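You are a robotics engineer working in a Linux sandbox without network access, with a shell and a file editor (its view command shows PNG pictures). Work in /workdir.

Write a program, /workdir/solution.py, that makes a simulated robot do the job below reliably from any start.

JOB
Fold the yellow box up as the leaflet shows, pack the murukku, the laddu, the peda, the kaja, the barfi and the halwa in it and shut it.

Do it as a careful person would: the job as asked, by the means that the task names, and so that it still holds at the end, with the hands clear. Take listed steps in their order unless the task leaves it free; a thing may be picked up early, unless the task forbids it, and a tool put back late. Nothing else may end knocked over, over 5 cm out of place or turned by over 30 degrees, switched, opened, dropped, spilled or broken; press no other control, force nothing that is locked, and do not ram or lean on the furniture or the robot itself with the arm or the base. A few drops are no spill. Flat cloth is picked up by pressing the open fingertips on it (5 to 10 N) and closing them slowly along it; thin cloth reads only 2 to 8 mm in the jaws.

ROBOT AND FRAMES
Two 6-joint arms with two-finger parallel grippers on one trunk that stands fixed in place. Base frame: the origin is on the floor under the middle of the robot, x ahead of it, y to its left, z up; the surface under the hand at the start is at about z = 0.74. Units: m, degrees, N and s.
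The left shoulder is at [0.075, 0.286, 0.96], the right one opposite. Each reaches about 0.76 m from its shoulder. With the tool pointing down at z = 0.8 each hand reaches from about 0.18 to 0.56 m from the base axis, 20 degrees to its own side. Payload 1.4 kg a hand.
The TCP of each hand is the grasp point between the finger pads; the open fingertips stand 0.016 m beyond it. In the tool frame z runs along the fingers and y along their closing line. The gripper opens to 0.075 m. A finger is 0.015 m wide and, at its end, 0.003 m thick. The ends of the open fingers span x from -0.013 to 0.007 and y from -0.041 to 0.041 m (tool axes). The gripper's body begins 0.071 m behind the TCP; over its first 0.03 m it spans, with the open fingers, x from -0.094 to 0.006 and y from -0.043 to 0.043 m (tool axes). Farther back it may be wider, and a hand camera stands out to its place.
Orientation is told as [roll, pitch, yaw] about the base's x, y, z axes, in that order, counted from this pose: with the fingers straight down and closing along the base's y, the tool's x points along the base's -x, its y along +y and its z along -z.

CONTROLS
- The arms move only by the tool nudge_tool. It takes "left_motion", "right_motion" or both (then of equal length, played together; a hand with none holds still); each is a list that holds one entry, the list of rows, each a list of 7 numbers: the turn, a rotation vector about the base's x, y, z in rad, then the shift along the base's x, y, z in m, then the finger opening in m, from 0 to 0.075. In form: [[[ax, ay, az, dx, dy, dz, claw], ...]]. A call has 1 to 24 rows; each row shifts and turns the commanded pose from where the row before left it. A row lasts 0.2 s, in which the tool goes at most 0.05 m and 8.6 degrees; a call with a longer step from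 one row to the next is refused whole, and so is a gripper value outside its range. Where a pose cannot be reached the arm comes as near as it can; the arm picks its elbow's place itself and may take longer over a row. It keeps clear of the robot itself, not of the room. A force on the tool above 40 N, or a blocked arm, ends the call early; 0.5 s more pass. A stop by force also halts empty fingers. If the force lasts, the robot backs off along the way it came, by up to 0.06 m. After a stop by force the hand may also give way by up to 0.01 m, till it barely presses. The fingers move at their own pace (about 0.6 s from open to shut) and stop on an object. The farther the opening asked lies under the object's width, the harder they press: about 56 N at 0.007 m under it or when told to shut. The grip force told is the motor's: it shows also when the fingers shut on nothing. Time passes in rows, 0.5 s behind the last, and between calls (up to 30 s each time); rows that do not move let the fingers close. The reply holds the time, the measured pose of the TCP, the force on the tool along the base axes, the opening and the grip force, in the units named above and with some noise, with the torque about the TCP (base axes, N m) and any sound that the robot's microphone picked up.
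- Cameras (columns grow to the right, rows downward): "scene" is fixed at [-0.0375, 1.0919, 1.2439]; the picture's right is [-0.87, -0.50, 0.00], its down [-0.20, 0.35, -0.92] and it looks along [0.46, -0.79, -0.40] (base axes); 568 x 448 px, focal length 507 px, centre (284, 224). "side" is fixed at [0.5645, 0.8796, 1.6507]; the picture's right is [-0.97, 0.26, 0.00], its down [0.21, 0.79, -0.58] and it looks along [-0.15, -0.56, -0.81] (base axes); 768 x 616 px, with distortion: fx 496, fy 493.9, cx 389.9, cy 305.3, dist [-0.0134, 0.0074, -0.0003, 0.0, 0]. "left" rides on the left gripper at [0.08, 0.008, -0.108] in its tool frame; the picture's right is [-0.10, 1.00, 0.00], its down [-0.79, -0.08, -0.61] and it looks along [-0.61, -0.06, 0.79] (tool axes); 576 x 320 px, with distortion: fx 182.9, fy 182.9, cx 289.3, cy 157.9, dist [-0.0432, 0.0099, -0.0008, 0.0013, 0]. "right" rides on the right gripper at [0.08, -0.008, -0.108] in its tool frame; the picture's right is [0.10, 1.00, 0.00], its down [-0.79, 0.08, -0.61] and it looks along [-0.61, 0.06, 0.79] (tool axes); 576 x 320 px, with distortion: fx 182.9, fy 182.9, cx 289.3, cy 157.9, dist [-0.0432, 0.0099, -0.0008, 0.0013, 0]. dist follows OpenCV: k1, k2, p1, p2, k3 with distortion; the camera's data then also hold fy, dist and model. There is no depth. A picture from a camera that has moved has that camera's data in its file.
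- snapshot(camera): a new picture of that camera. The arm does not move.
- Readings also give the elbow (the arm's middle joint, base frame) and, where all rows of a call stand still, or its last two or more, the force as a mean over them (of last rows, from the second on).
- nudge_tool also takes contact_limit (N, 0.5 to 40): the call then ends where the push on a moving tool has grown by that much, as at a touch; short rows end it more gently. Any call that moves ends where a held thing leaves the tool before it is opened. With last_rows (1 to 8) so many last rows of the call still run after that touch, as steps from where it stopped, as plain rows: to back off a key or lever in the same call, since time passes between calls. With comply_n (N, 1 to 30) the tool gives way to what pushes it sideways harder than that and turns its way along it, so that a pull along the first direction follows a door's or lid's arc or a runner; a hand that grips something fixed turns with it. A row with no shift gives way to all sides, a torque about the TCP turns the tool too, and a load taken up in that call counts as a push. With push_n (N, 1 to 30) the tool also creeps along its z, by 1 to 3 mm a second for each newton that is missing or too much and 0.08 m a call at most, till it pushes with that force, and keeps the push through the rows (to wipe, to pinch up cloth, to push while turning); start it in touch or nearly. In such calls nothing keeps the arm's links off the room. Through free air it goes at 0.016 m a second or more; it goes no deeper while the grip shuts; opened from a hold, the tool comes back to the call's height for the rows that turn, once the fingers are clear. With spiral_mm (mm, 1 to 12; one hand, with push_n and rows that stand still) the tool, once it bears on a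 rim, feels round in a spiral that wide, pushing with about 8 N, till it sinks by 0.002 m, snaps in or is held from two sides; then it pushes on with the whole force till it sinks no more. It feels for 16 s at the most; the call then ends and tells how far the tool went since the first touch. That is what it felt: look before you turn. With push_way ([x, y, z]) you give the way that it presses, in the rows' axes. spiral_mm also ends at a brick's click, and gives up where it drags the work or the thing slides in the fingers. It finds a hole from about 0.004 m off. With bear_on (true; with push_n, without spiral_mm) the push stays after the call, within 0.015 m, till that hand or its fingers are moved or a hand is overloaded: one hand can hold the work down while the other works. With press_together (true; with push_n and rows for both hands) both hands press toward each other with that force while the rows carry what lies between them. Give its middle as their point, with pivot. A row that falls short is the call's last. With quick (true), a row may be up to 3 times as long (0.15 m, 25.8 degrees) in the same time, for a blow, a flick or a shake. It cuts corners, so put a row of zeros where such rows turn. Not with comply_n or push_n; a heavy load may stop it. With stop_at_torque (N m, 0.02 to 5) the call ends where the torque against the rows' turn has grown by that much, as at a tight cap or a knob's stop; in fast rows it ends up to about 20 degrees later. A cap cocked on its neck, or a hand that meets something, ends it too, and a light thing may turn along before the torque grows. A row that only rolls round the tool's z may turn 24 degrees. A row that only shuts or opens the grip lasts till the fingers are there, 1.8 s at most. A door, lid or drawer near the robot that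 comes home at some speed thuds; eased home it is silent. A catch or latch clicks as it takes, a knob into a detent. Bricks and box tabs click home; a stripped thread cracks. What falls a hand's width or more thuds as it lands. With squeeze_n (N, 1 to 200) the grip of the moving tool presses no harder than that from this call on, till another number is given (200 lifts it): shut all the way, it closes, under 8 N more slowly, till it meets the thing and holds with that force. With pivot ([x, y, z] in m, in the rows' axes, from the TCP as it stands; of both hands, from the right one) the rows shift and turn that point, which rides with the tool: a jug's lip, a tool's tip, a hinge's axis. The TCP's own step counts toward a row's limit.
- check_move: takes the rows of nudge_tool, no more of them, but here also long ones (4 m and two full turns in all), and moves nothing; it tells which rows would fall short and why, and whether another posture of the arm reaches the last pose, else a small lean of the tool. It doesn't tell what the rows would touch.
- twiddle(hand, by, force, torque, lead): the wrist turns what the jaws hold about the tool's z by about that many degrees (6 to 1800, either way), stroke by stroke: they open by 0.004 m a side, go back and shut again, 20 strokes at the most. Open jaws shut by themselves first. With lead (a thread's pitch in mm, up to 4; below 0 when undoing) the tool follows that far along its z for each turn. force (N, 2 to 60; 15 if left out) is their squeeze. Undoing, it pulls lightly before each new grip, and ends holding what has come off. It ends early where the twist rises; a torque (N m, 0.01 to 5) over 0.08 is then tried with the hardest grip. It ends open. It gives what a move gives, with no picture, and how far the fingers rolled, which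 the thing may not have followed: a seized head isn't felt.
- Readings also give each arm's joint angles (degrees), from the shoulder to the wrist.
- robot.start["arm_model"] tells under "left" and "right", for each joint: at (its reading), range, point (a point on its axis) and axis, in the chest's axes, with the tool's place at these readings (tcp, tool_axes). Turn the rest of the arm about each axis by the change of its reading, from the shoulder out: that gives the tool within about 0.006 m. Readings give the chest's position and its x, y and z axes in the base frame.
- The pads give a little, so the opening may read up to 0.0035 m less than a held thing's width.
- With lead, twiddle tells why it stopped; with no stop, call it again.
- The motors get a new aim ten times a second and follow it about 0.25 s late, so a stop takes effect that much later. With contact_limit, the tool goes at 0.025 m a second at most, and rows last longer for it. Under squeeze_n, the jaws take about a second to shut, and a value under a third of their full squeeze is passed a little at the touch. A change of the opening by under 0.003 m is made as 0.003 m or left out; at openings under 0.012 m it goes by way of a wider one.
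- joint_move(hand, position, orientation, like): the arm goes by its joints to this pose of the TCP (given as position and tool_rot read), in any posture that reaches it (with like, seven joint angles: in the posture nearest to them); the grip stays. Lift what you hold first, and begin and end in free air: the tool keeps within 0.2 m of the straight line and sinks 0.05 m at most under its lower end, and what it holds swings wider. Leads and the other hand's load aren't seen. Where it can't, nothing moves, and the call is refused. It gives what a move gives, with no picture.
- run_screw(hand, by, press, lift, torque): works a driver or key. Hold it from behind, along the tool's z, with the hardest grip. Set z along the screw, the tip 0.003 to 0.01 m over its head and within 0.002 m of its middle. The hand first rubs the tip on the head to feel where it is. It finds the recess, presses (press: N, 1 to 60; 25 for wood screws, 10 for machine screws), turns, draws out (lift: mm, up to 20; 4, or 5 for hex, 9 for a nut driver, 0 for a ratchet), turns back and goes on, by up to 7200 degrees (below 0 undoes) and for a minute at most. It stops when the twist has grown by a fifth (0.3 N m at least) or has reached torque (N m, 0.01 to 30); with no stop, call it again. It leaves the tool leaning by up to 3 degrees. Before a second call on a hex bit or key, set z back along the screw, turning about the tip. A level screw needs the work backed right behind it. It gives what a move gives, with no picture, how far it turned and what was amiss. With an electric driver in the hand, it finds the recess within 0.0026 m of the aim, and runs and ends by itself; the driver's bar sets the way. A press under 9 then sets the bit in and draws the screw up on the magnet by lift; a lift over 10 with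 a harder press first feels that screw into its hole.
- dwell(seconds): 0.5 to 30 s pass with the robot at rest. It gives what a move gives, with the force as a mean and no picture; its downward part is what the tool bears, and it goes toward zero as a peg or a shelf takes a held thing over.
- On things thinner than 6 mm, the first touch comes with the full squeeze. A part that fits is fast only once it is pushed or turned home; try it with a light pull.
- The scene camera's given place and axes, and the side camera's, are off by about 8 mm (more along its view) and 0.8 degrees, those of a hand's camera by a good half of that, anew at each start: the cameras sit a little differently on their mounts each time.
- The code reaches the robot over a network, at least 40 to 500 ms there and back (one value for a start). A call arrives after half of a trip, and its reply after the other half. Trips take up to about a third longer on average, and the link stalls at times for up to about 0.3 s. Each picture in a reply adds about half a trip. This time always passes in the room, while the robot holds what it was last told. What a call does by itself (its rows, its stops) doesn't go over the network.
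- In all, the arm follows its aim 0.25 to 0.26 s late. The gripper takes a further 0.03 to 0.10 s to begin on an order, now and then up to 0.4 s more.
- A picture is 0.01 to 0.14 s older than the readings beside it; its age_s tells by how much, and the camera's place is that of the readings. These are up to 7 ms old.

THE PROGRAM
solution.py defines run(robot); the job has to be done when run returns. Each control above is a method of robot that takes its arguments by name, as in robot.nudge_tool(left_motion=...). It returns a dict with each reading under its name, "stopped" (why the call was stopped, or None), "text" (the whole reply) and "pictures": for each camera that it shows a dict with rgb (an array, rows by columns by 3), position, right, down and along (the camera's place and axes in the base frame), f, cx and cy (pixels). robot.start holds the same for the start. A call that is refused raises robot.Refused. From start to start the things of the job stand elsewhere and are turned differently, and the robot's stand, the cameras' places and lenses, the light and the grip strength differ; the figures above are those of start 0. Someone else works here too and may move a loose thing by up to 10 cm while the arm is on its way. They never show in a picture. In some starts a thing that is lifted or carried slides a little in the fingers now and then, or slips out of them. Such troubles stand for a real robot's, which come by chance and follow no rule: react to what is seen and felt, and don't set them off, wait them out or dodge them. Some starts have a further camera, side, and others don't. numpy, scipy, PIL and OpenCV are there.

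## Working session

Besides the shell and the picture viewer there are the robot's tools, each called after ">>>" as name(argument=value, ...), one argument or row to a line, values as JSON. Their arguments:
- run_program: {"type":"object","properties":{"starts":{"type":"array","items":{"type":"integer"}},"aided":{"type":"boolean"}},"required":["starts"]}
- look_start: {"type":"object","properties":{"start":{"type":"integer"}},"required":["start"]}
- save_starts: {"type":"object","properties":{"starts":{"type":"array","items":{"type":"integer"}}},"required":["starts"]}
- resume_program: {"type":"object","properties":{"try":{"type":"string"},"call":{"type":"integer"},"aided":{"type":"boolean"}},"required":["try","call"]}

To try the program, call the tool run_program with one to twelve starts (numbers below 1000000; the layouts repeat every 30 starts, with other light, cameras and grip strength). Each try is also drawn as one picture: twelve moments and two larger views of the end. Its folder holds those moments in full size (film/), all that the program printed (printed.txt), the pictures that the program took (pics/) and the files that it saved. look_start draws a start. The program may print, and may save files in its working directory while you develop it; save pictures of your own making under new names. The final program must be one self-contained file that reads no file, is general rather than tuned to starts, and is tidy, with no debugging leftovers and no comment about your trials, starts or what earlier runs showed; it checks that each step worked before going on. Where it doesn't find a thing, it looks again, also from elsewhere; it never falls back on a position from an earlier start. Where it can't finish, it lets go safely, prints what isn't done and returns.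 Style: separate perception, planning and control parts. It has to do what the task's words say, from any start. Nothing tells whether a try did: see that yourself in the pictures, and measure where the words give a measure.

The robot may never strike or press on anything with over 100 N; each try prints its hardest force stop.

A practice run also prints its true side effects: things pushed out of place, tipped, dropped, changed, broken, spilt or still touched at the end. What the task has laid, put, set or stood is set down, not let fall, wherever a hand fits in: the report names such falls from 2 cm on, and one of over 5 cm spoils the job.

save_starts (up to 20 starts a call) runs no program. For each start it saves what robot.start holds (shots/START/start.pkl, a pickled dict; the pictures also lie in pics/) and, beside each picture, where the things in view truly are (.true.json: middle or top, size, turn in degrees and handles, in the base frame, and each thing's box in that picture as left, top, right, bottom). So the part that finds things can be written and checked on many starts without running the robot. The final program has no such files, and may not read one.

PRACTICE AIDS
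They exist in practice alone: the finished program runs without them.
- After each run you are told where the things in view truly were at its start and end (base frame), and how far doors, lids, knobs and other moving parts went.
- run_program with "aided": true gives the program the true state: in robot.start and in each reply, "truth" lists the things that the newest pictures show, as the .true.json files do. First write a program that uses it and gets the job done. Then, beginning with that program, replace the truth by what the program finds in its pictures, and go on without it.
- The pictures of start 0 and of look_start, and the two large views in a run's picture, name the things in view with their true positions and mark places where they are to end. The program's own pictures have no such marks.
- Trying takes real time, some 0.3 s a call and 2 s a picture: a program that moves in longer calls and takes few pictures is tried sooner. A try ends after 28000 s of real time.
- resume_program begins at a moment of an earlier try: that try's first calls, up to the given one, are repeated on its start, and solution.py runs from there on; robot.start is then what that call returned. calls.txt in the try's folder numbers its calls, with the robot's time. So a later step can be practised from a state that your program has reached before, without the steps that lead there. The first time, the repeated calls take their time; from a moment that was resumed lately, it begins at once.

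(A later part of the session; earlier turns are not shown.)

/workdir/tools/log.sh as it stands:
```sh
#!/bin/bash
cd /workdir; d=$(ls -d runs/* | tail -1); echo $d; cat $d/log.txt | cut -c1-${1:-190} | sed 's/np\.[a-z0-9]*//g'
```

```bash
cd /workdir && tools/log.sh 260 | head -70
```

```text
runs/029_start9
#209 run l -84,53,130 e 4,-2,3 1d F -0,-1,-0 g40 | 451,131,0 y-3 t0 fw=56 iw=0.9 lfe=77 rbe=76 rfe=81 rs=78 wt=36 
#210 shut_fingers l -84,53,130 e 3,-1,4 1d F 1,-0,-1 g0 |  
PLAN roll the front wall left 2.81 [((14), (0.95)), ((372), (0.97))] gap [45. 61. 59. 52. 33. 28. 27. 20. 21.] hold [[0.0, 0.24, -0.97], [-0.02, -0.06, 0.0]]
#212 bring r -20,-65,64 e 6,-1,-0 1d F -3,-1,-0 g0 | ls=74 
#213 bring l -213,54,60 e -2,2,-2 1d F -0,1,0 g0 |  
#214 hold_and_reach r -20,-65,1 e 4,-2,2 1d F -3,-3,15 g0 |  
#215 roll_front l -149,54,88 e 1,-4,-1 0d F -2,0,0 g62 r -20,-65,1 e 4,-2,2 1d F -3,-2,16 g0 |  
SAVED 215
#216 11/142 t4.5 l -136,54,90 e -1,-3,-2 0d F -2,-1,1 g62 | fw=62 lfe=79 rfe=82 wt=37 
#217 21/142 t4.7 l -124,54,90 e -1,-4,-2 0d F -3,0,1 g62 | fw=68 iw=1.3 lfe=81 rfe=83 rs=77 wt=40 
#218 31/142 t4.8 l -113,54,88 e -1,-4,-2 1d F -3,-0,1 g62 | fw=73 iw=2.4 lfe=83 rfe=85 wt=44 
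#219 42/142 t4.8 l -101,54,84 e -2,-4,-2 1d F -2,1,0 g62 | fw=79 iw=3.4 lfe=87 ls=72 rfe=87 wt=48 
#220 57/142 t5.0 l -94,54,76 e 2,-4,-2 1d F -3,1,3 g62 | fw=85 iw=5.8 lfe=99 rfe=94 wt=54 
#221 77/142 t4.7 l -89,54,62 e 8,-4,3 2d F -1,1,5 g62 | fw=93 iw=7.9 lfe=115 ls=76 rfe=108 rs=80 wt=59 
#222 92/142 t4.6 l -81,54,51 e 4,-4,9 2d F -4,0,10 g58 | iw=13.0 lfe=118 ls=79 rfe=111 rs=82 wt=63 
#223 103/142 t4.8 l -73,54,44 e 3,-4,14 2d F -6,-0,13 g45 | fw=92 iw=14.4 lfe=120 ls=82 rfe=112 rs=84 wt=67 
#224 111/142 t5.7 l -69,54,39 e 1,-3,17 1d F -6,-0,16 g38 | iw=16.2 lfe=121 ls=84 rs=85 wt=68 
#225 112/142 t7.2 l -69,54,38 e 1,-3,16 1d F -5,-0,17 g39 | 452,131,0 y-3 t0 iw=18.7 lfe=122 ls=86 rs=86 wt=70 
#226 115/142 t8.0 l -69,54,37 e 2,-3,16 1d F -3,-1,20 g36 | fw=91 iw=19.0 ls=87 rs=87 wt=72 
#227 116/142 t8.0 l -69,54,36 e 2,-3,17 1d F -5,-1,20 g36 | iw=18.0 wt=73 
#228 roll_front l -165,54,90 e 3,-0,-1 1d F 2,-0,0 g62 r -20,-65,1 e 4,-3,2 1d F -2,-2,16 g0 | 452,131,0 y-4 t0 fw=56 iw=7.2 lfe=78 rfe=81 rs=80 wt=41 
#230 roll_front l -141,50,87 e 1,-3,-2 1d F -2,0,0 g62 r -20,-65,1 e 4,-2,2 1d F -2,-2,16 g0 |  
SAVED 230
#231 11/131 t4.5 l -129,50,87 e -0,-2,-1 0d F -3,0,1 g62 | fw=62 lfe=80 rfe=83 wt=42 
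#232 22/131 t4.5 l -116,50,86 e -0,-2,-2 0d F -2,0,1 g62 | fw=68 iw=7.9 lfe=82 rfe=84 rs=79 wt=48 
#233 33/131 t4.5 l -105,50,83 e -0,-3,-2 1d F -3,1,2 g62 | fw=74 iw=8.7 lfe=84 ls=73 rfe=86 wt=52 
#234 45/131 t4.5 l -95,50,77 e 1,-3,-1 0d F -2,1,3 g62 | fw=81 iw=10.5 lfe=94 rfe=88 rs=78 wt=55 
#235 63/131 t4.3 l -89,50,64 e 6,-3,3 2d F -2,1,4 g62 | fw=87 iw=13.0 lfe=107 ls=76 rfe=100 rs=80 wt=59 
#236 76/131 t4.5 l -85,50,54 e 9,-2,6 2d F -4,3,7 g62 | fw=92 iw=15.8 lfe=117 ls=79 rfe=108 rs=82 wt=61 
#237 92/131 t4.1 l -73,50,44 e 5,-2,13 2d F -6,1,11 g45 | iw=20.8 lfe=119 ls=82 rs=84 wt=63 
#238 101/131 t4.7 l -69,50,38 e 4,-2,17 2d F -3,-1,14 g39 | iw=21.3 lfe=120 ls=84 rs=85 wt=66 
#239 105/131 t6.0 l -69,50,36 e 3,-1,19 2d F -2,-1,19 g37 | iw=19.2 ls=85 wt=69 
#240 104/131 t7.7 l -69,50,37 e 3,-1,18 2d F -3,-0,20 g37 | fw=91 iw=17.9 rs=86 wt=70 
#241 105/131 t8.0 l -69,50,36 e 3,-1,19 2d F -3,-1,21 g37 | iw=17.0 wt=71 
#242 104/131 t8.0 l -69,50,37 e 3,-1,17 2d F -2,1,17 g36 | iw=16.8 
#243 roll_front l -157,50,87 e 2,-0,-0 1d F 2,-1,-0 g62 r -20,-65,1 e 4,-2,2 1d F -1,-1,16 g0 | fw=56 iw=8.8 lfe=78 rfe=81 rs=80 wt=41 
#245 roll_front l -140,50,87 e 1,-1,-0 0d F -2,-0,-1 g62 r -20,-65,1 e 4,-2,2 1d F -1,-2,16 g0 |  
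SAVED 245
#246 11/129 t4.5 l -128,50,87 e -1,-2,0 1d F -3,1,1 g62 | fw=61 lfe=80 rfe=82 wt=43 
#247 21/129 t4.6 l -117,50,86 e -2,-2,-1 1d F -2,-0,1 g62 | fw=65 iw=9.9 lfe=81 rfe=83 rs=79 wt=50 
#248 31/129 t4.8 l -106,50,83 e -2,-2,-2 1d F -4,-0,2 g62 | fw=71 iw=10.7 lfe=83 ls=73 rfe=85 wt=52 
#249 42/129 t4.9 l -95,50,78 e -0,-2,-2 0d F -3,1,3 g62 | fw=79 iw=12.1 lfe=92 rfe=87 rs=78 wt=55 
#250 60/129 t4.7 l -89,50,65 e 5,-2,2 1d F -1,1,4 g62 | fw=86 iw=15.1 lfe=105 ls=75 rfe=98 rs=80 wt=58 
#251 74/129 t4.8 l -86,50,55 e 10,-2,6 3d F -1,2,7 g62 | fw=92 iw=17.2 lfe=117 ls=79 rfe=108 rs=82 wt=59 
#252 91/129 t4.3 l -73,50,44 e 5,-1,14 2d F -6,0,13 g46 | iw=23.2 lfe=119 ls=82 rs=83 wt=60 
#253 99/129 t5.1 l -69,50,39 e 4,-1,17 2d F -4,0,14 g38 | iw=24.6 lfe=120 ls=84 rs=84 wt=63 
#254 103/129 t6.3 l -69,50,36 e 4,-0,19 2d F -3,-1,18 g38 | iw=22.2 rfe=109 rs=85 wt=66 
#255 103/129 t7.9 l -69,50,36 e 4,0,19 2d F -2,-0,20 g38 | iw=20.6 wt=67 
#256 103/129 t8.0 l -69,50,36 e 3,0,19 2d F -3,0,20 g38 | iw=19.8 ls=85 wt=68 
#257 103/129 t8.0 l -69,50,36 e 3,0,19 2d F -2,-1,21 g37 | iw=19.3 wt=69 
#258 roll_front l -156,50,87 e 5,1,-1 1d F 1,-1,-0 g62 r -20,-65,1 e 4,-2,2 1d F -0,-1,16 g0 | fw=56 iw=11.0 lfe=78 rfe=81 rs=80 wt=41 
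#260 roll_front l -139,50,86 e 1,-2,-1 1d F -2,0,-1 g62 r -20,-65,1 e 4,-2,2 1d F -1,-2,17 g0 |  
SAVED 260
#261 11/127 t4.5 l -127,50,86 e 1,-3,-0 1d F -2,-0,0 g62 | fw=62 lfe=80 rfe=82 wt=44 
#262 23/127 t4.4 l -113,50,84 e 0,-3,-1 1d F -2,0,1 g62 | fw=67 iw=12.2 lfe=82 ls=74 rfe=84 rs=79 wt=49 
#263 35/127 t4.4 l -101,50,80 e 0,-3,-1 0d F -3,0,2 g62 | fw=73 iw=13.8 lfe=84 ls=73 rfe=85 wt=54 
#264 50/127 t4.2 l -92,50,71 e 3,-3,1 1d F -2,2,3 g62 | fw=81 iw=16.8 lfe=97 ls=74 rfe=90 wt=56 
#265 66/127 t4.2 l -87,50,59 e 9,-3,5 2d F -1,2,4 g62 | fw=89 iw=19.0 lfe=111 ls=77 rfe=103 rs=80 wt=57 
#266 78/127 t4.3 l -80,50,51 e 10,-3,8 3d F -3,2,9 g56 | fw=93 iw=23.1 lfe=118 ls=80 rfe=109 rs=82 wt=58 
#267 95/127 t3.9 l -69,50,40 e 6,-2,16 2d F -4,-0,13 g41 | fw=92 iw=28 lfe=120 ls=83 rs=84 wt=60 
#268 103/127 t4.9 l -69,50,35 e 4,-2,20 2d F -2,-2,16 g38 | 453,131,0 y-4 t0 iw=25 ls=84 wt=63 
#269 101/127 t6.6 l -69,50,36 e 4,-2,19 2d F -2,-1,16 g37 | iw=23.2 rs=85 wt=65 
#270 103/127 t8.0 l -69,50,35 e 4,-1,20 2d F -1,-2,22 g37 | iw=22.1 wt=66 
#271 101/127 t8.0 l -69,50,36 e 4,-2,18 2d F -2,-1,15 g37 | iw=21.4 ls=85 wt=67 
#272 roll_front l -155,50,87 e 2,0,-1 0d F 2,-1,0 g62 r -20,-65,1 e 4,-2,1 1d F -1,-2,17 g0 | fw=56 iw=11.6 lfe=78 rfe=81 rs=80 wt=41 
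#274 roll_front l -139,50,86 e -0,-2,-1 0d F -1,0,-1 g62 r -21,-66,1 e 4,-2,2 1d F 0,-1,16 g0 |  
SAVED 274
#275 11/126 t4.5 l -126,50,86 e -0,-2,-1 0d F -3,1,0 g62 | fw=62 lfe=80 rfe=83 wt=44 
#276 22/126 t4.5 l -114,50,84 e -1,-2,-1 0d F -3,1,1 g62 | fw=67 iw=12.4 lfe=82 rfe=84 rs=79 wt=48 
```

```bash
cd /workdir && ls -la . src dev tools && wc -l src/*.py
```

```text
.:
total 104
drwxr-xr-x 12 agent agent  4096 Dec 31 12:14 .
drwxr-xr-x 22 root  root   4096 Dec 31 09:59 ..
drwxr-xr-x  2 agent agent  4096 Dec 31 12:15 __pycache__
drwxr-xr-x  2 agent agent  4096 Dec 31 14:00 dev
drwxr-xr-x  2 agent agent  4096 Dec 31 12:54 old
drwxr-xr-x  2 agent agent  4096 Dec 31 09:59 pics
drwxr-xr-x 32 agent agent  4096 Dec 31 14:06 runs
drwxr-xr-x 32 agent agent  4096 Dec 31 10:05 shots
-rw-r--r--  1 agent agent 47549 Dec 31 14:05 solution.py
drwxr-xr-x  2 agent agent  4096 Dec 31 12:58 src
drwxr-xr-x  3 agent agent  4096 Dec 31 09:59 start0
drwxr-xr-x  2 agent agent  4096 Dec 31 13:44 tools
drwxr-xr-x  2 agent agent  4096 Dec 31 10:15 view

dev:
total 124
drwxr-xr-x  2 agent agent 4096 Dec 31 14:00 .
drwxr-xr-x 12 agent agent 4096 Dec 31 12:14 ..
-rw-r--r--  1 agent agent 1215 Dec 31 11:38 ba.py
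-rw-r--r--  1 agent agent  629 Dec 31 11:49 cal0.pkl
-rw-r--r--  1 agent agent  629 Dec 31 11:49 cal9.pkl
-rw-r--r--  1 agent agent 4273 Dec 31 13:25 devtools.py
-rw-r--r--  1 agent agent  321 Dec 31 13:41 exp_10.py
-rw-r--r--  1 agent agent 2058 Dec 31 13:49 exp_11.py
-rw-r--r--  1 agent agent  161 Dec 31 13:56 exp_12.py
-rw-r--r--  1 agent agent  494 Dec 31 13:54 exp_13.py
-rw-r--r--  1 agent agent  228 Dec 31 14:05 exp_14.py
-rw-r--r--  1 agent agent  981 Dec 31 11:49 exp_2.py
-rw-r--r--  1 agent agent 1379 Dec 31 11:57 exp_3.py
-rw-r--r--  1 agent agent 1781 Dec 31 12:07 exp_4.py
-rw-r--r--  1 agent agent 1279 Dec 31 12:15 exp_5.py
-rw-r--r--  1 agent agent 1054 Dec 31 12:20 exp_6.py
-rw-r--r--  1 agent agent 1221 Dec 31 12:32 exp_7.py
-rw-r--r--  1 agent agent  492 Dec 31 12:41 exp_8.py
-rw-r--r--  1 agent agent  724 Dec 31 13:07 exp_9.py
-rw-r--r--  1 agent agent 6863 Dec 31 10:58 exp_cal.py
-rw-r--r--  1 agent agent 1593 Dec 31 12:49 exp_probe.py
-rw-r--r--  1 agent agent 2449 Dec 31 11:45 kfit.py
-rw-r--r--  1 agent agent 5171 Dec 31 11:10 lib.py
-rw-r--r--  1 agent agent 1532 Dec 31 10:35 lib0.py
-rw-r--r--  1 agent agent 1324 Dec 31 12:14 offcal.py
-rw-r--r--  1 agent agent 4751 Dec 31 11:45 pnp.py
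-rw-r--r--  1 agent agent 1046 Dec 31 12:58 steps.py

src:
total 56
drwxr-xr-x  2 agent agent  4096 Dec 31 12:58 .
drwxr-xr-x 12 agent agent  4096 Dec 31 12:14 ..
-rw-r--r--  1 agent agent 11425 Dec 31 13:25 a_base.py
-rw-r--r--  1 agent agent  9141 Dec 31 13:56 c_plan.py
-rw-r--r--  1 agent agent  7873 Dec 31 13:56 d_control.py
-rw-r--r--  1 agent agent 13563 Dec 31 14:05 e_job.py

tools:
total 40
drwxr-xr-x  2 agent agent 4096 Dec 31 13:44 .
drwxr-xr-x 12 agent agent 4096 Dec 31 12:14 ..
-rw-r--r--  1 agent agent 1272 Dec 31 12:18 body.py
-rw-r--r--  1 agent agent 1198 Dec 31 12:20 dry.py
-rwxr-xr-x  1 agent agent  262 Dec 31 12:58 exp.sh
-rwxr-xr-x  1 agent agent  125 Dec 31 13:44 log.sh
-rwxr-xr-x  1 agent agent 1470 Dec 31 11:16 mont.py
-rw-r--r--  1 agent agent 1178 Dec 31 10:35 rect.py
-rw-r--r--  1 agent agent 1194 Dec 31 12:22 stiff.py
-rw-r--r--  1 agent agent  646 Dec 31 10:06 summ.py
  249 src/a_base.py
  177 src/c_plan.py
  150 src/d_control.py
  219 src/e_job.py
  795 total
```

```bash
cd /workdir && cat src/a_base.py src/c_plan.py
```

```text
"""Fold the yellow snack box, pack the six sweets into it and shut it."""
import copy
import itertools

import cv2
import numpy as np
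from scipy.spatial.distance import cdist
from scipy.spatial.transform import Rotation

# ======================================================================== geometry and models
# Poses are 4 x 4 matrices, lengths are in m and angles in degrees. Leading axes hold batches.

X, Y, Z = np.eye(3)
HANDS = ("left", "right")
TABLE_Z = 0.74
WIDE = 0.075        # largest finger opening
TIP = 0.016         # from the TCP to the fingertips


def norm(v):
    return np.linalg.norm(v, axis=-1)


def unit(v):
    return np.asarray(v, float) / np.maximum(norm(v), 1e-12)[..., None]


def cross(a, b):
    a, b = np.asarray(a), np.asarray(b)
    return a[..., [1, 2, 0]] * b[..., [2, 0, 1]] - a[..., [2, 0, 1]] * b[..., [1, 2, 0]]


def wrap(angle, period=360.0):
    return (angle + period / 2) % period - period / 2


def bearing(x, y):
    return np.degrees(np.arctan2(y, x))


def shift(x=0.0, y=0.0, z=0.0):
    offset = np.stack(np.broadcast_arrays(x, y, z), -1)
    pose = np.tile(np.eye(4), offset.shape[:-1] + (1, 1))
    pose[..., :3, 3] = offset
    return pose


def turn(axis, angle):
    spin = np.zeros((4, 4))
    spin[:3, :3] = cross(np.eye(3), unit(axis))
    angle = np.radians(angle)[..., None, None]
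    return np.eye(4) + np.sin(angle) * spin + (1 - np.cos(angle)) * (spin @ spin)


def turn_by(vector):
    return turn(vector, norm(vector))


def turn_between(first, second):
    """Rotation vector (degrees, base axes) that takes the first pose's axes to the second's."""
    return Rotation.from_matrix(second[:3, :3] @ first[:3, :3].T).as_rotvec(degrees=True)


def inverse(pose):
    return np.linalg.inv(pose)


def apply(pose, points):
    """One point, or rows of points, carried by a pose."""
    points = np.asarray(points, float)
    offset = pose[..., :3, 3] if points.ndim == 1 else pose[..., None, :3, 3]
    return points @ np.swapaxes(pose[..., :3, :3], -1, -2) + offset


def between(first, second, step=0.03, angle=6.0):
    """Even steps from the first pose (left out) to the second."""
    way, spin = second[:3, 3] - first[:3, 3], turn_between(first, second)
    count = int(np.ceil(max(1.0, norm(way) / step, norm(spin) / angle)))
    parts = np.arange(1, count + 1) / count
    poses = turn(spin, parts * norm(spin)) @ first
    poses[:, :3, 3] = first[:3, 3] + parts[:, None] * way
    return poses


DOWN = turn(Y, 180.0)   # the tool with its fingers straight down


class Arm:
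    """Kinematics of one arm. Its poses are those of the point between the fingertips, in tool axes."""

    JOINTS = [0, 1, 3, 4, 5, 6]
    NEUTRAL = np.array([0.0, 0.0, 90.0, 0.0, 90.0, 0.0])       # upper arm upright, the rest straight ahead
    SAG = np.array([0.0, 0.05, 0.0, 0.56, 0.6, 0.0])           # degrees that a link bends per N m
    PLAY = np.array([0.17, 0.07, 0.0, 0.03, 0.09, 0.07])       # degrees that a link trails its motor
    STIFFNESS = np.array([80.0, 85.0, 85.0, 14.0, 12.0, 10.0])  # N m per rad
    WEIGHTS = np.array([0.0, 12.7, 8.8, 4.4, 3.4, 5.4])        # N
    # Errors: joint zeros (6), shift and tilt of the base (3 + 2), shift and turn of the camera (3 + 3).
    ERROR_MEAN = np.r_[np.zeros(10), -0.5, np.zeros(6)]
    ERROR_SPREAD = np.r_[0.3, 0.5, 0.5, 3.0, 0.6, 2.5, 0.010, 0.005, 0.005, 0.4, 0.4, [0.005] * 3, [0.35] * 3]
    # Drag: friction at no load (6, degrees), friction per load (6), share of the weight that no motor bears (1).
    DRAG_MEAN = np.r_[0.25, 0.5, 0.5, 0.6, 0.75, 0.8, [0.18] * 6, 0.05]
    DRAG_SPREAD = np.r_[[0.2] * 6, [0.06] * 6, 0.06]

    def __init__(self, description, chest):
        self.limits = np.array(description["range"], float)[self.JOINTS]
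        self.zero = np.array(description["at"], float)[self.JOINTS]
        self.points = apply(chest, np.array(description["point"], float)[self.JOINTS])
        self.axes = unit(np.array(description["axis"], float)[self.JOINTS] @ chest[:3, :3].T)
        tool = shift(*description["tcp"])
        tool[:3, :3] = Rotation.from_matrix(np.array(description["tool_axes"], float).T).as_matrix()
        self.tool = chest @ tool @ shift(z=TIP)
        self.tool, self.axes, self.points = self.chain(self.NEUTRAL)[:3]
        self.zero = self.NEUTRAL
        self.errors, self.drag = self.ERROR_MEAN, self.DRAG_MEAN

    def chain(self, q):
        """The tool's pose, the joints' axes and points on them, and each link's motion from neutral."""
        link, links = np.eye(4), []
        for joint, (axis, point) in enumerate(zip(self.axes, self.points)):
            motion = turn(axis, q[..., joint] - self.zero[joint])
            motion[..., :3, 3] = point - motion[..., :3, :3] @ point
            link = link @ motion
            links.append(link)
        links = np.stack(links, -3)
        axes = (links[..., :3, :3] @ self.axes[..., None])[..., 0]
        points = (links[..., :3, :3] @ self.points[..., None])[..., 0] + links[..., :3, 3]
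        return link @ self.tool, axes, points, links

    def unchain(self, pose):
        """Joint angles for a pose, elbow up. Beyond the arm's reach the elbow's angle passes its limit."""
        base, shoulder, elbow, bend = self.points[:4]
        wrist = np.array([self.points[4, 0], *self.points[5, 1:]])
        motion = pose @ inverse(self.tool)
        reach = apply(motion, wrist) - base
        swing = bearing(reach[..., 0], reach[..., 1])
        hand = turn(Z, -swing) @ motion
        pitch = bearing(hand[..., 0, 0], -hand[..., 2, 0])
        yaw = np.degrees(np.arcsin(np.clip(hand[..., 1, 0], -1.0, 1.0)))
        roll = bearing(hand[..., 1, 1], -hand[..., 1, 2])
        first, upper, fore, last = (v[0] - 1j * v[2] for v in (shoulder - base, elbow - shoulder, bend - elbow, wrist - bend))
        span = norm(reach[..., :2]) - 1j * reach[..., 2] - first - last * np.exp(1j * np.radians(pitch))
        cosine = (abs(span) ** 2 - abs(upper) ** 2 - abs(fore) ** 2) / (2 * abs(upper) * abs(fore))
        knee = np.arccos(np.clip(cosine, -1.0, 1.0)) - np.angle(fore / upper)
        lift = np.degrees(np.angle(span / (upper + fore * np.exp(1j * knee))))
        knee = np.degrees(knee)
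        angles = np.stack([swing, lift, knee, wrap(pitch - lift - knee), yaw, roll], -1)
        return self.NEUTRAL + angles * np.sign(self.axes.sum(1))

    def angles(self, pose):
        """Like unchain, without what the small skews of the axes leave over."""
        q = self.unchain(pose)
        return q + wrap(q - self.unchain(self.chain(q)[0]))

    def load(self, q):
        """The torque of the arm's own weight on each joint."""
        pose, axes, points = self.chain(q)[:3]
        centres = np.concatenate([(points[..., :3, :] + points[..., 1:4, :]) / 2, points[..., 4:, :],
                                  apply(pose, [[-0.044, 0.0, -0.101]])], -2)
        beyond = np.triu(np.ones((6, 6))) * self.WEIGHTS
        return (axes * cross(beyond @ centres - beyond.sum(1)[:, None] * points, -Z)).sum(-1)

    def torques(self, q, force):
        pose, axes, points = self.chain(q)[:3]
        return (cross(axes, pose[..., None, :3, 3] - points) * np.asarray(force)[..., None, :]).sum(-1)

    def give(self, q, force):
        """How far the command has to lie beyond q for the fingertips to push with this force."""
        torques = self.torques(q, force)
        return np.degrees(torques / self.STIFFNESS) + self.SAG * torques

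    def drag_terms(self, q, way, force):
        """How far each joint trails its command, per unit of each of the figures in DRAG_MEAN."""
        load, degrees = self.load(q), np.degrees(1.0 / self.STIFFNESS)
        return np.c_[np.diag(way), np.diag(way * np.abs(load - self.torques(q, force)) * degrees), -load * degrees]

    def mount(self, errors):
        return shift(*(self.points[0] + errors[6:9])) @ turn_by([*errors[9:11], 0.0]) @ shift(*-self.points[0])

    def pose(self, q, way=0.0, errors=None):
        """The true pose when the motors read q, having last turned that way."""
        errors = self.errors if errors is None else errors
        return self.mount(errors) @ self.chain(q + errors[:6] + self.SAG * self.load(q) - self.PLAY * way)[0]

    def solve(self, pose):
        """What the motors read when the tool truly has this pose."""
        q = self.angles(inverse(self.mount(self.errors)) @ pose) - self.errors[:6]
        return q - self.SAG * self.load(q)

    def room(self, q):
        """Degrees left to the nearest joint limit."""
        return np.minimum(q - self.limits[:, 0], self.limits[:, 1] - q).min(-1)


CARD = 0.003        # thickness of the card


def mirrored(half):
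    return half + [(r, -t) for r, t in half[::-1]]


def pattern():
    """The blank in mm. For each panel: its parent, its hinge's place, the way it points, and its outline.

    The box's x runs from the front wall to the lid. A panel's own x runs out from its hinge, its y along
    the hinge and its z out of its inner face.
    """
    panels = {
        "floor": (None, 0.0, 0.0, 0, mirrored([(-85.0, -95.0), (85.0, -95.0)])),
        "front wall": ("floor", -86.6, 0.0, 180, mirrored([(0.0, -96.0), (50.9, -96.0)])),
        "wall top": ("front wall", -137.5, 0.0, 180, mirrored([(0.0, -94.2), (6.8, -94.2)])),
        "inner wall": ("wall top", -144.3, 0.0, 180, mirrored(
            [(0.0, -94.2), (50.0, -91.5), (50.0, -72.0), (52.9, -71.0), (52.9, -37.0), (50.0, -36.0)])),
        "back wall": ("floor", 86.8, 0.0, 0, mirrored([(0.0, -96.0), (50.7, -96.0)])),
        "lid": ("back wall", 137.5, 0.0, 0, mirrored([(0.0, -92.2), (164.5, -92.2)])),
        "tuck flap": ("lid", 302.0, 0.0, 0, mirrored([(0.0, -87.7), (43.0, -75.7)])),
    }
    ear = [(0.0, 3.0), (60.0, 3.0), (60.0, 39.5), (40.5, 49.8), (0.0, 49.8)]
    wing = [(0.0, 7.2), (1.8, 7.2), (16.3, 14.0), (32.3, 32.5), (43.1, 55.5), (43.1, 141.5), (0.0, 158.2)]
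    for name, side in (("left", 1), ("right", -1)):
        panels[name + " side"] = ("floor", 0.0, side * 96.5, side * 90, mirrored([(0.0, -85.0), (51.5, -85.0)]))
        panels[name + " front ear"] = (name + " side", -83.0, side * 96.5, 180, [(r, -side * t) for r, t in ear])
        panels[name + " back ear"] = (name + " side", 83.0, side * 96.5, 0, [(r, side * t) for r, t in ear])
        panels[name + " wing"] = ("lid", 137.5, side * 92.2, side * 90, [(r, -side * t) for r, t in wing])
    return panels


class Box:
    """The box as a tree of flat panels: where it lies and how far each hinge is folded."""

    PARENT = {name: panel[0] for name, panel in pattern().items()}
    FLAT = {name: shift(u / 1000, v / 1000, CARD / 2) @ turn(Z, way) for name, (_, u, v, way, _) in pattern().items()}
    OUTLINE = {name: np.array(panel[4]) / 1000 for name, panel in pattern().items()}

    def __init__(self, pose, angles=None):
        self.pose = pose
        self.angles = dict.fromkeys(self.PARENT, 0.0) | (angles or {})

    def folded(self, angles):
        return Box(self.pose, self.angles | angles)

    def frame(self, name, angle=None):
        """A panel's pose, if need be at other angles of its own hinge."""
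        parent = self.PARENT[name]
        if parent is None:
            return self.pose @ self.FLAT[name]
        angle = self.angles[name] if angle is None else angle
        return self.frame(parent) @ inverse(self.FLAT[parent]) @ self.FLAT[name] @ turn(-Y, angle)


# ======================================================================== planning

class Failure(Exception):
    """A step did not work."""


class Block:
    """An obstacle: the space between two corners in some frame."""

    def __init__(self, pose, low, high):
        self.half = (np.array(high) - low) / 2
        self.into = inverse(pose @ shift(*(low + self.half)))

    def gaps(self, balls):
        beyond = np.abs(apply(self.into, balls[..., :3])) - self.half
        return norm(np.maximum(beyond, 0.0)) + np.minimum(beyond.max(-1), 0.0) - balls[..., 3]


def panel_blocks(box, without=()):
    return [Block(box.frame(name), [*outline.min(0), -CARD / 2], [*outline.max(0), CARD / 2])
            for name, outline in Box.OUTLINE.items()
            if name not in without and apply(box.frame(name), np.c_[outline, 0 * outline[:, 0]])[:, 2].max() > TABLE_Z + 0.01]


STAND = Block(np.eye(4), [-0.4, -0.6, 0.84], [0.16, 0.6, 0.89])
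# Balls (x, y, z, radius) that cover one finger and the rest of a hand, from the point between the fingertips.
FINGER = np.array([(0, 2, -3, 3), (-4, 3, -14, 6), (-2, 5, -30, 6), (-18, 5, -30, 6), (-3, 8, -50, 8), (-22, 8, -50, 8),
                   (-40, 6, -50, 7), (-6, 10, -72, 11), (-33, 10, -72, 11), (-60, 8, -72, 9), (-84, 4, -76, 6)]) / 1000
PALM = np.array([(x, y, -97, 14) for x in (-76, -44, -10) for y in (-29, 0, 29)]
                + [(-44, 0, z, 31) for z in (-125, -155, -185, -215)]
                + [(-82, 0, -118, 16), (10, 0, -132, 9), (35, 0, -132, 9), (60, 0, -132, 9), (88, 0, -134, 20)]) / 1000


def gripper_balls(opening):
    finger = FINGER + np.multiply.outer(opening, [[0.0, 0.5, 0.0, 0.0]])
    return np.concatenate([finger, finger * [1, -1, 1, 1], np.broadcast_to(PALM, finger.shape[:-2] + PALM.shape)], -2)


def arm_balls(arm, q, opening, mount=np.eye(4)):
    """Balls that cover a hand and its arm."""
    pose, _, points, links = arm.chain(q)
    gripper = gripper_balls(np.broadcast_to(opening, q.shape[:-1]))
    parts = np.linspace(0.0, 1.0, 6)[:, None]
    centres = [apply(pose, gripper[..., :3]), apply(links[..., 3, :, :], arm.points[4] + [[0, 0, 0.026], [-0.04, 0, 0.026]]),
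               points[..., 3:4, :] * (1 - parts) + points[..., 2:3, :] * parts,
               points[..., 2:3, :] * (1 - parts) + points[..., 1:2, :] * parts]
    centres = apply(mount, np.concatenate(centres, -2))
    radii = np.r_[FINGER[:, 3], FINGER[:, 3], PALM[:, 3], 0.037, 0.03, [0.04] * 6, [0.044] * 6]
    return np.concatenate([centres, np.broadcast_to(radii[:, None], centres.shape[:-1] + (1,))], -1)


def ball_gaps(balls, others):
    """Distance from each ball to the nearest of the others."""
    others = others.reshape(-1, 4)
    nearest = (cdist(balls.reshape(-1, 4)[:, :3], others[:, :3]) - others[:, 3]).min(1)
    return nearest.reshape(balls.shape[:-1]) - balls[..., 3]


class Postures:
    """A batch of postures of one arm, both as it truly stands and as the robot takes it to be commanded."""

    def __init__(self, arm, q, opening=0.0, force=np.zeros(3)):
        command = q + arm.give(q, force)
        self.true = arm_balls(arm, q + arm.errors[:6], opening, arm.mount(arm.errors))
        self.told = arm_balls(arm, command, opening)
        self.room = np.minimum(np.minimum(arm.room(q), arm.room(command)), np.minimum(q[..., 2] - 24.0, q[..., 1] + 60.0))

    def slack(self, blocks):
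        """Free space in m round each posture. A degree to a joint's limit counts as a millimetre."""
        hand = self.told[..., :-12, :]
        own = norm(hand[..., None, :3] - self.told[..., None, -5:, :3]) - hand[..., 3:] - 0.036
        gaps = [(self.room[..., None] - 3.0) / 1000, own.min(-1), STAND.gaps(hand) - 0.012,
                STAND.gaps(self.true[..., :-12, :]), np.where(self.true[..., 3] > 0.0065, self.true[..., 2] - self.true[..., 3] - TABLE_Z, 1.0)]
        return np.concatenate(gaps + [block.gaps(self.true) for block in blocks], -1).min(-1)

    def slack_to(self, other):
        return np.minimum(ball_gaps(self.true, other.true), ball_gaps(self.told, other.told) - 0.005).min(-1)

    def __getitem__(self, which):
        part = copy.copy(self)
        part.true, part.told, part.room = self.true[which], self.told[which], self.room[which]
        return part


def leaning(ahead=0.0, left=0.0, yaw=0.0):
    """Tool axes with the fingers pointing down, and ahead and to the left by these angles."""
    return turn(X, left) @ turn(-Y, ahead) @ turn(Z, yaw) @ DOWN


def grid(*values):
    return [np.array(column, float) for column in zip(*itertools.product(*values))]


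def placed(axes, points):
    """Poses with these axes at these points."""
    poses = axes + 0.0 * np.asarray(points)[..., :1, None]
    poses[..., :3, 3] = points
    return poses


def merit(slack, enough=0.015):
    return np.where(slack > 0.0, np.sqrt(np.clip(slack / enough, 0.0, 1.0)), -np.inf)


def bulge(axes, way, height=0.0):
    """How far the shut fingers stand out that way from the point between their tips, at some height above it."""
    corners = np.array([(x, y * (0.004 + 0.2 * height), -height) for x in (-0.006 - 0.6 * height, 0.006) for y in (-1, 1)])
    return ((np.asarray(way)[..., None, :] @ axes[..., :3, :3]) * corners).sum(-1).max(-1)[..., None]


class Options:
    """Ways in which a hand could do one thing: paths of poses, rated by the free space round them."""

    def __init__(self, hand, paths, costs, blocks, opening=0.0, force=np.zeros(3), keep=150):
        count = paths.shape[1]
        some = np.unique(np.linspace(0, count - 1, 9).round().astype(int))
        q = hand.arm.solve(paths[:, some])
        reached = np.flatnonzero(hand.arm.room(q).min(1) > 3.0)
        postures = Postures(hand.arm, q[reached], np.broadcast_to(opening, count)[some], np.broadcast_to(force, (count, 3))[some])
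        scores = merit(postures.slack(blocks).min(1)) - costs[reached]
        order = np.argsort(-scores)[:min(keep, np.isfinite(scores).sum())]
        self.hand, self.numbers, self.scores, self.postures = hand, reached[order], scores[order], postures[order]
        self.paths = paths[self.numbers]
        if os.environ.get('OPT'): print(hand.name, 'paths', len(paths), np.isfinite(costs).sum(), 'reached', len(reached), np.isfinite(costs[reached]).sum(), 'free', len(order), (postures.slack(blocks)[postures.slack(blocks).min(1).argmax()] * 1000).round() if len(reached) else q[hand.arm.room(q).min(1).argmax()][[0, -1]], file=sys.stdout)  # DEV


def best_pair(choices, task):
    """Of pairs of options for the two hands, the two paths that go best together."""
    best, top = None, -np.inf
    for first, second in choices:
        for k, score in enumerate(first.scores[:25] if len(second.scores) else ()):
            if score + second.scores[0] + 1.0 <= top:
                break
            totals = score + second.scores + merit(second.postures.slack_to(first.postures[k]).min(1), 0.025)
            if totals.max() > top:
                best, top = ((first, k), (second, totals.argmax())), totals.max()
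    if best is None:
        raise Failure("the hands have no room to " + task)
    best_pair.log = (top, best)
    return [(options.hand, options.paths[k]) for options, k in best]


def press_poses(pose, spots):
    """Poses of shut fingers that stand on these spots of the flat card, and how awkward each is."""
    ahead, left, yaw = grid((0, 15, 30, 42), (-40, -27, -14, 0, 14, 27, 40), (-100, -65, -30, 0, 30, 65, 100))
    axes = (pose @ leaning(ahead, left, yaw))[:, None]
    points = apply(pose, np.c_[spots, np.full(len(spots), CARD)])
    poses = placed(axes, points + bulge(axes, -Z) * Z).reshape(-1, 4, 4)
    return poses, 0.8 * (1.0 + poses[:, 2, 2]) + np.repeat(np.abs(yaw), len(spots)) / 2000


def route(arm, start, goal, opening, blocks, other):
    """Joint angles of a free way from start to goal, or None."""
    def raised(q, heights):
        return arm.solve(shift(z=heights) @ arm.pose(q))

    def slack(q):
        postures = Postures(arm, q, opening)
        return np.minimum(postures.slack(blocks), postures.slack_to(other))

    if Postures(arm, goal, opening).slack_to(other) < -0.002:
        return None
    heights = grid((0.0, 0.04, 0.09, 0.15), (0.0, 0.04, 0.09, 0.15))
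    corners = np.stack([raised(start, heights[0]), raised(goal, heights[1])], 1)
    detours = np.tile(corners, (8, 1, 1)) + np.random.default_rng(0).normal(0.0, 15.0, (8 * len(corners), 1, 6))
    parts = np.linspace(0.0, 1.0, 10)[:, None]
    for vias in (corners, detours):
        ways = np.concatenate([np.broadcast_to(start, vias[:, :1].shape), vias, np.broadcast_to(goal, vias[:, :1].shape)], 1)
        q = (ways[:, :-1, None] * (1 - parts) + ways[:, 1:, None] * parts).reshape(len(ways), -1, 6)
        ends = [slack(end) - 0.003 + 0.0007 * norm(q - end) for end in (start, goal)]
        spare = (slack(q) - np.minimum(0.012, np.minimum(*ends))).min(1)
        score = np.where(spare > -0.006, 10000 * np.minimum(spare, 0.002) - norm(np.diff(ways, axis=1)).sum(1), -np.inf)
        if np.isfinite(score.max()):
            return ways[score.argmax(), 1:]
    return None
```

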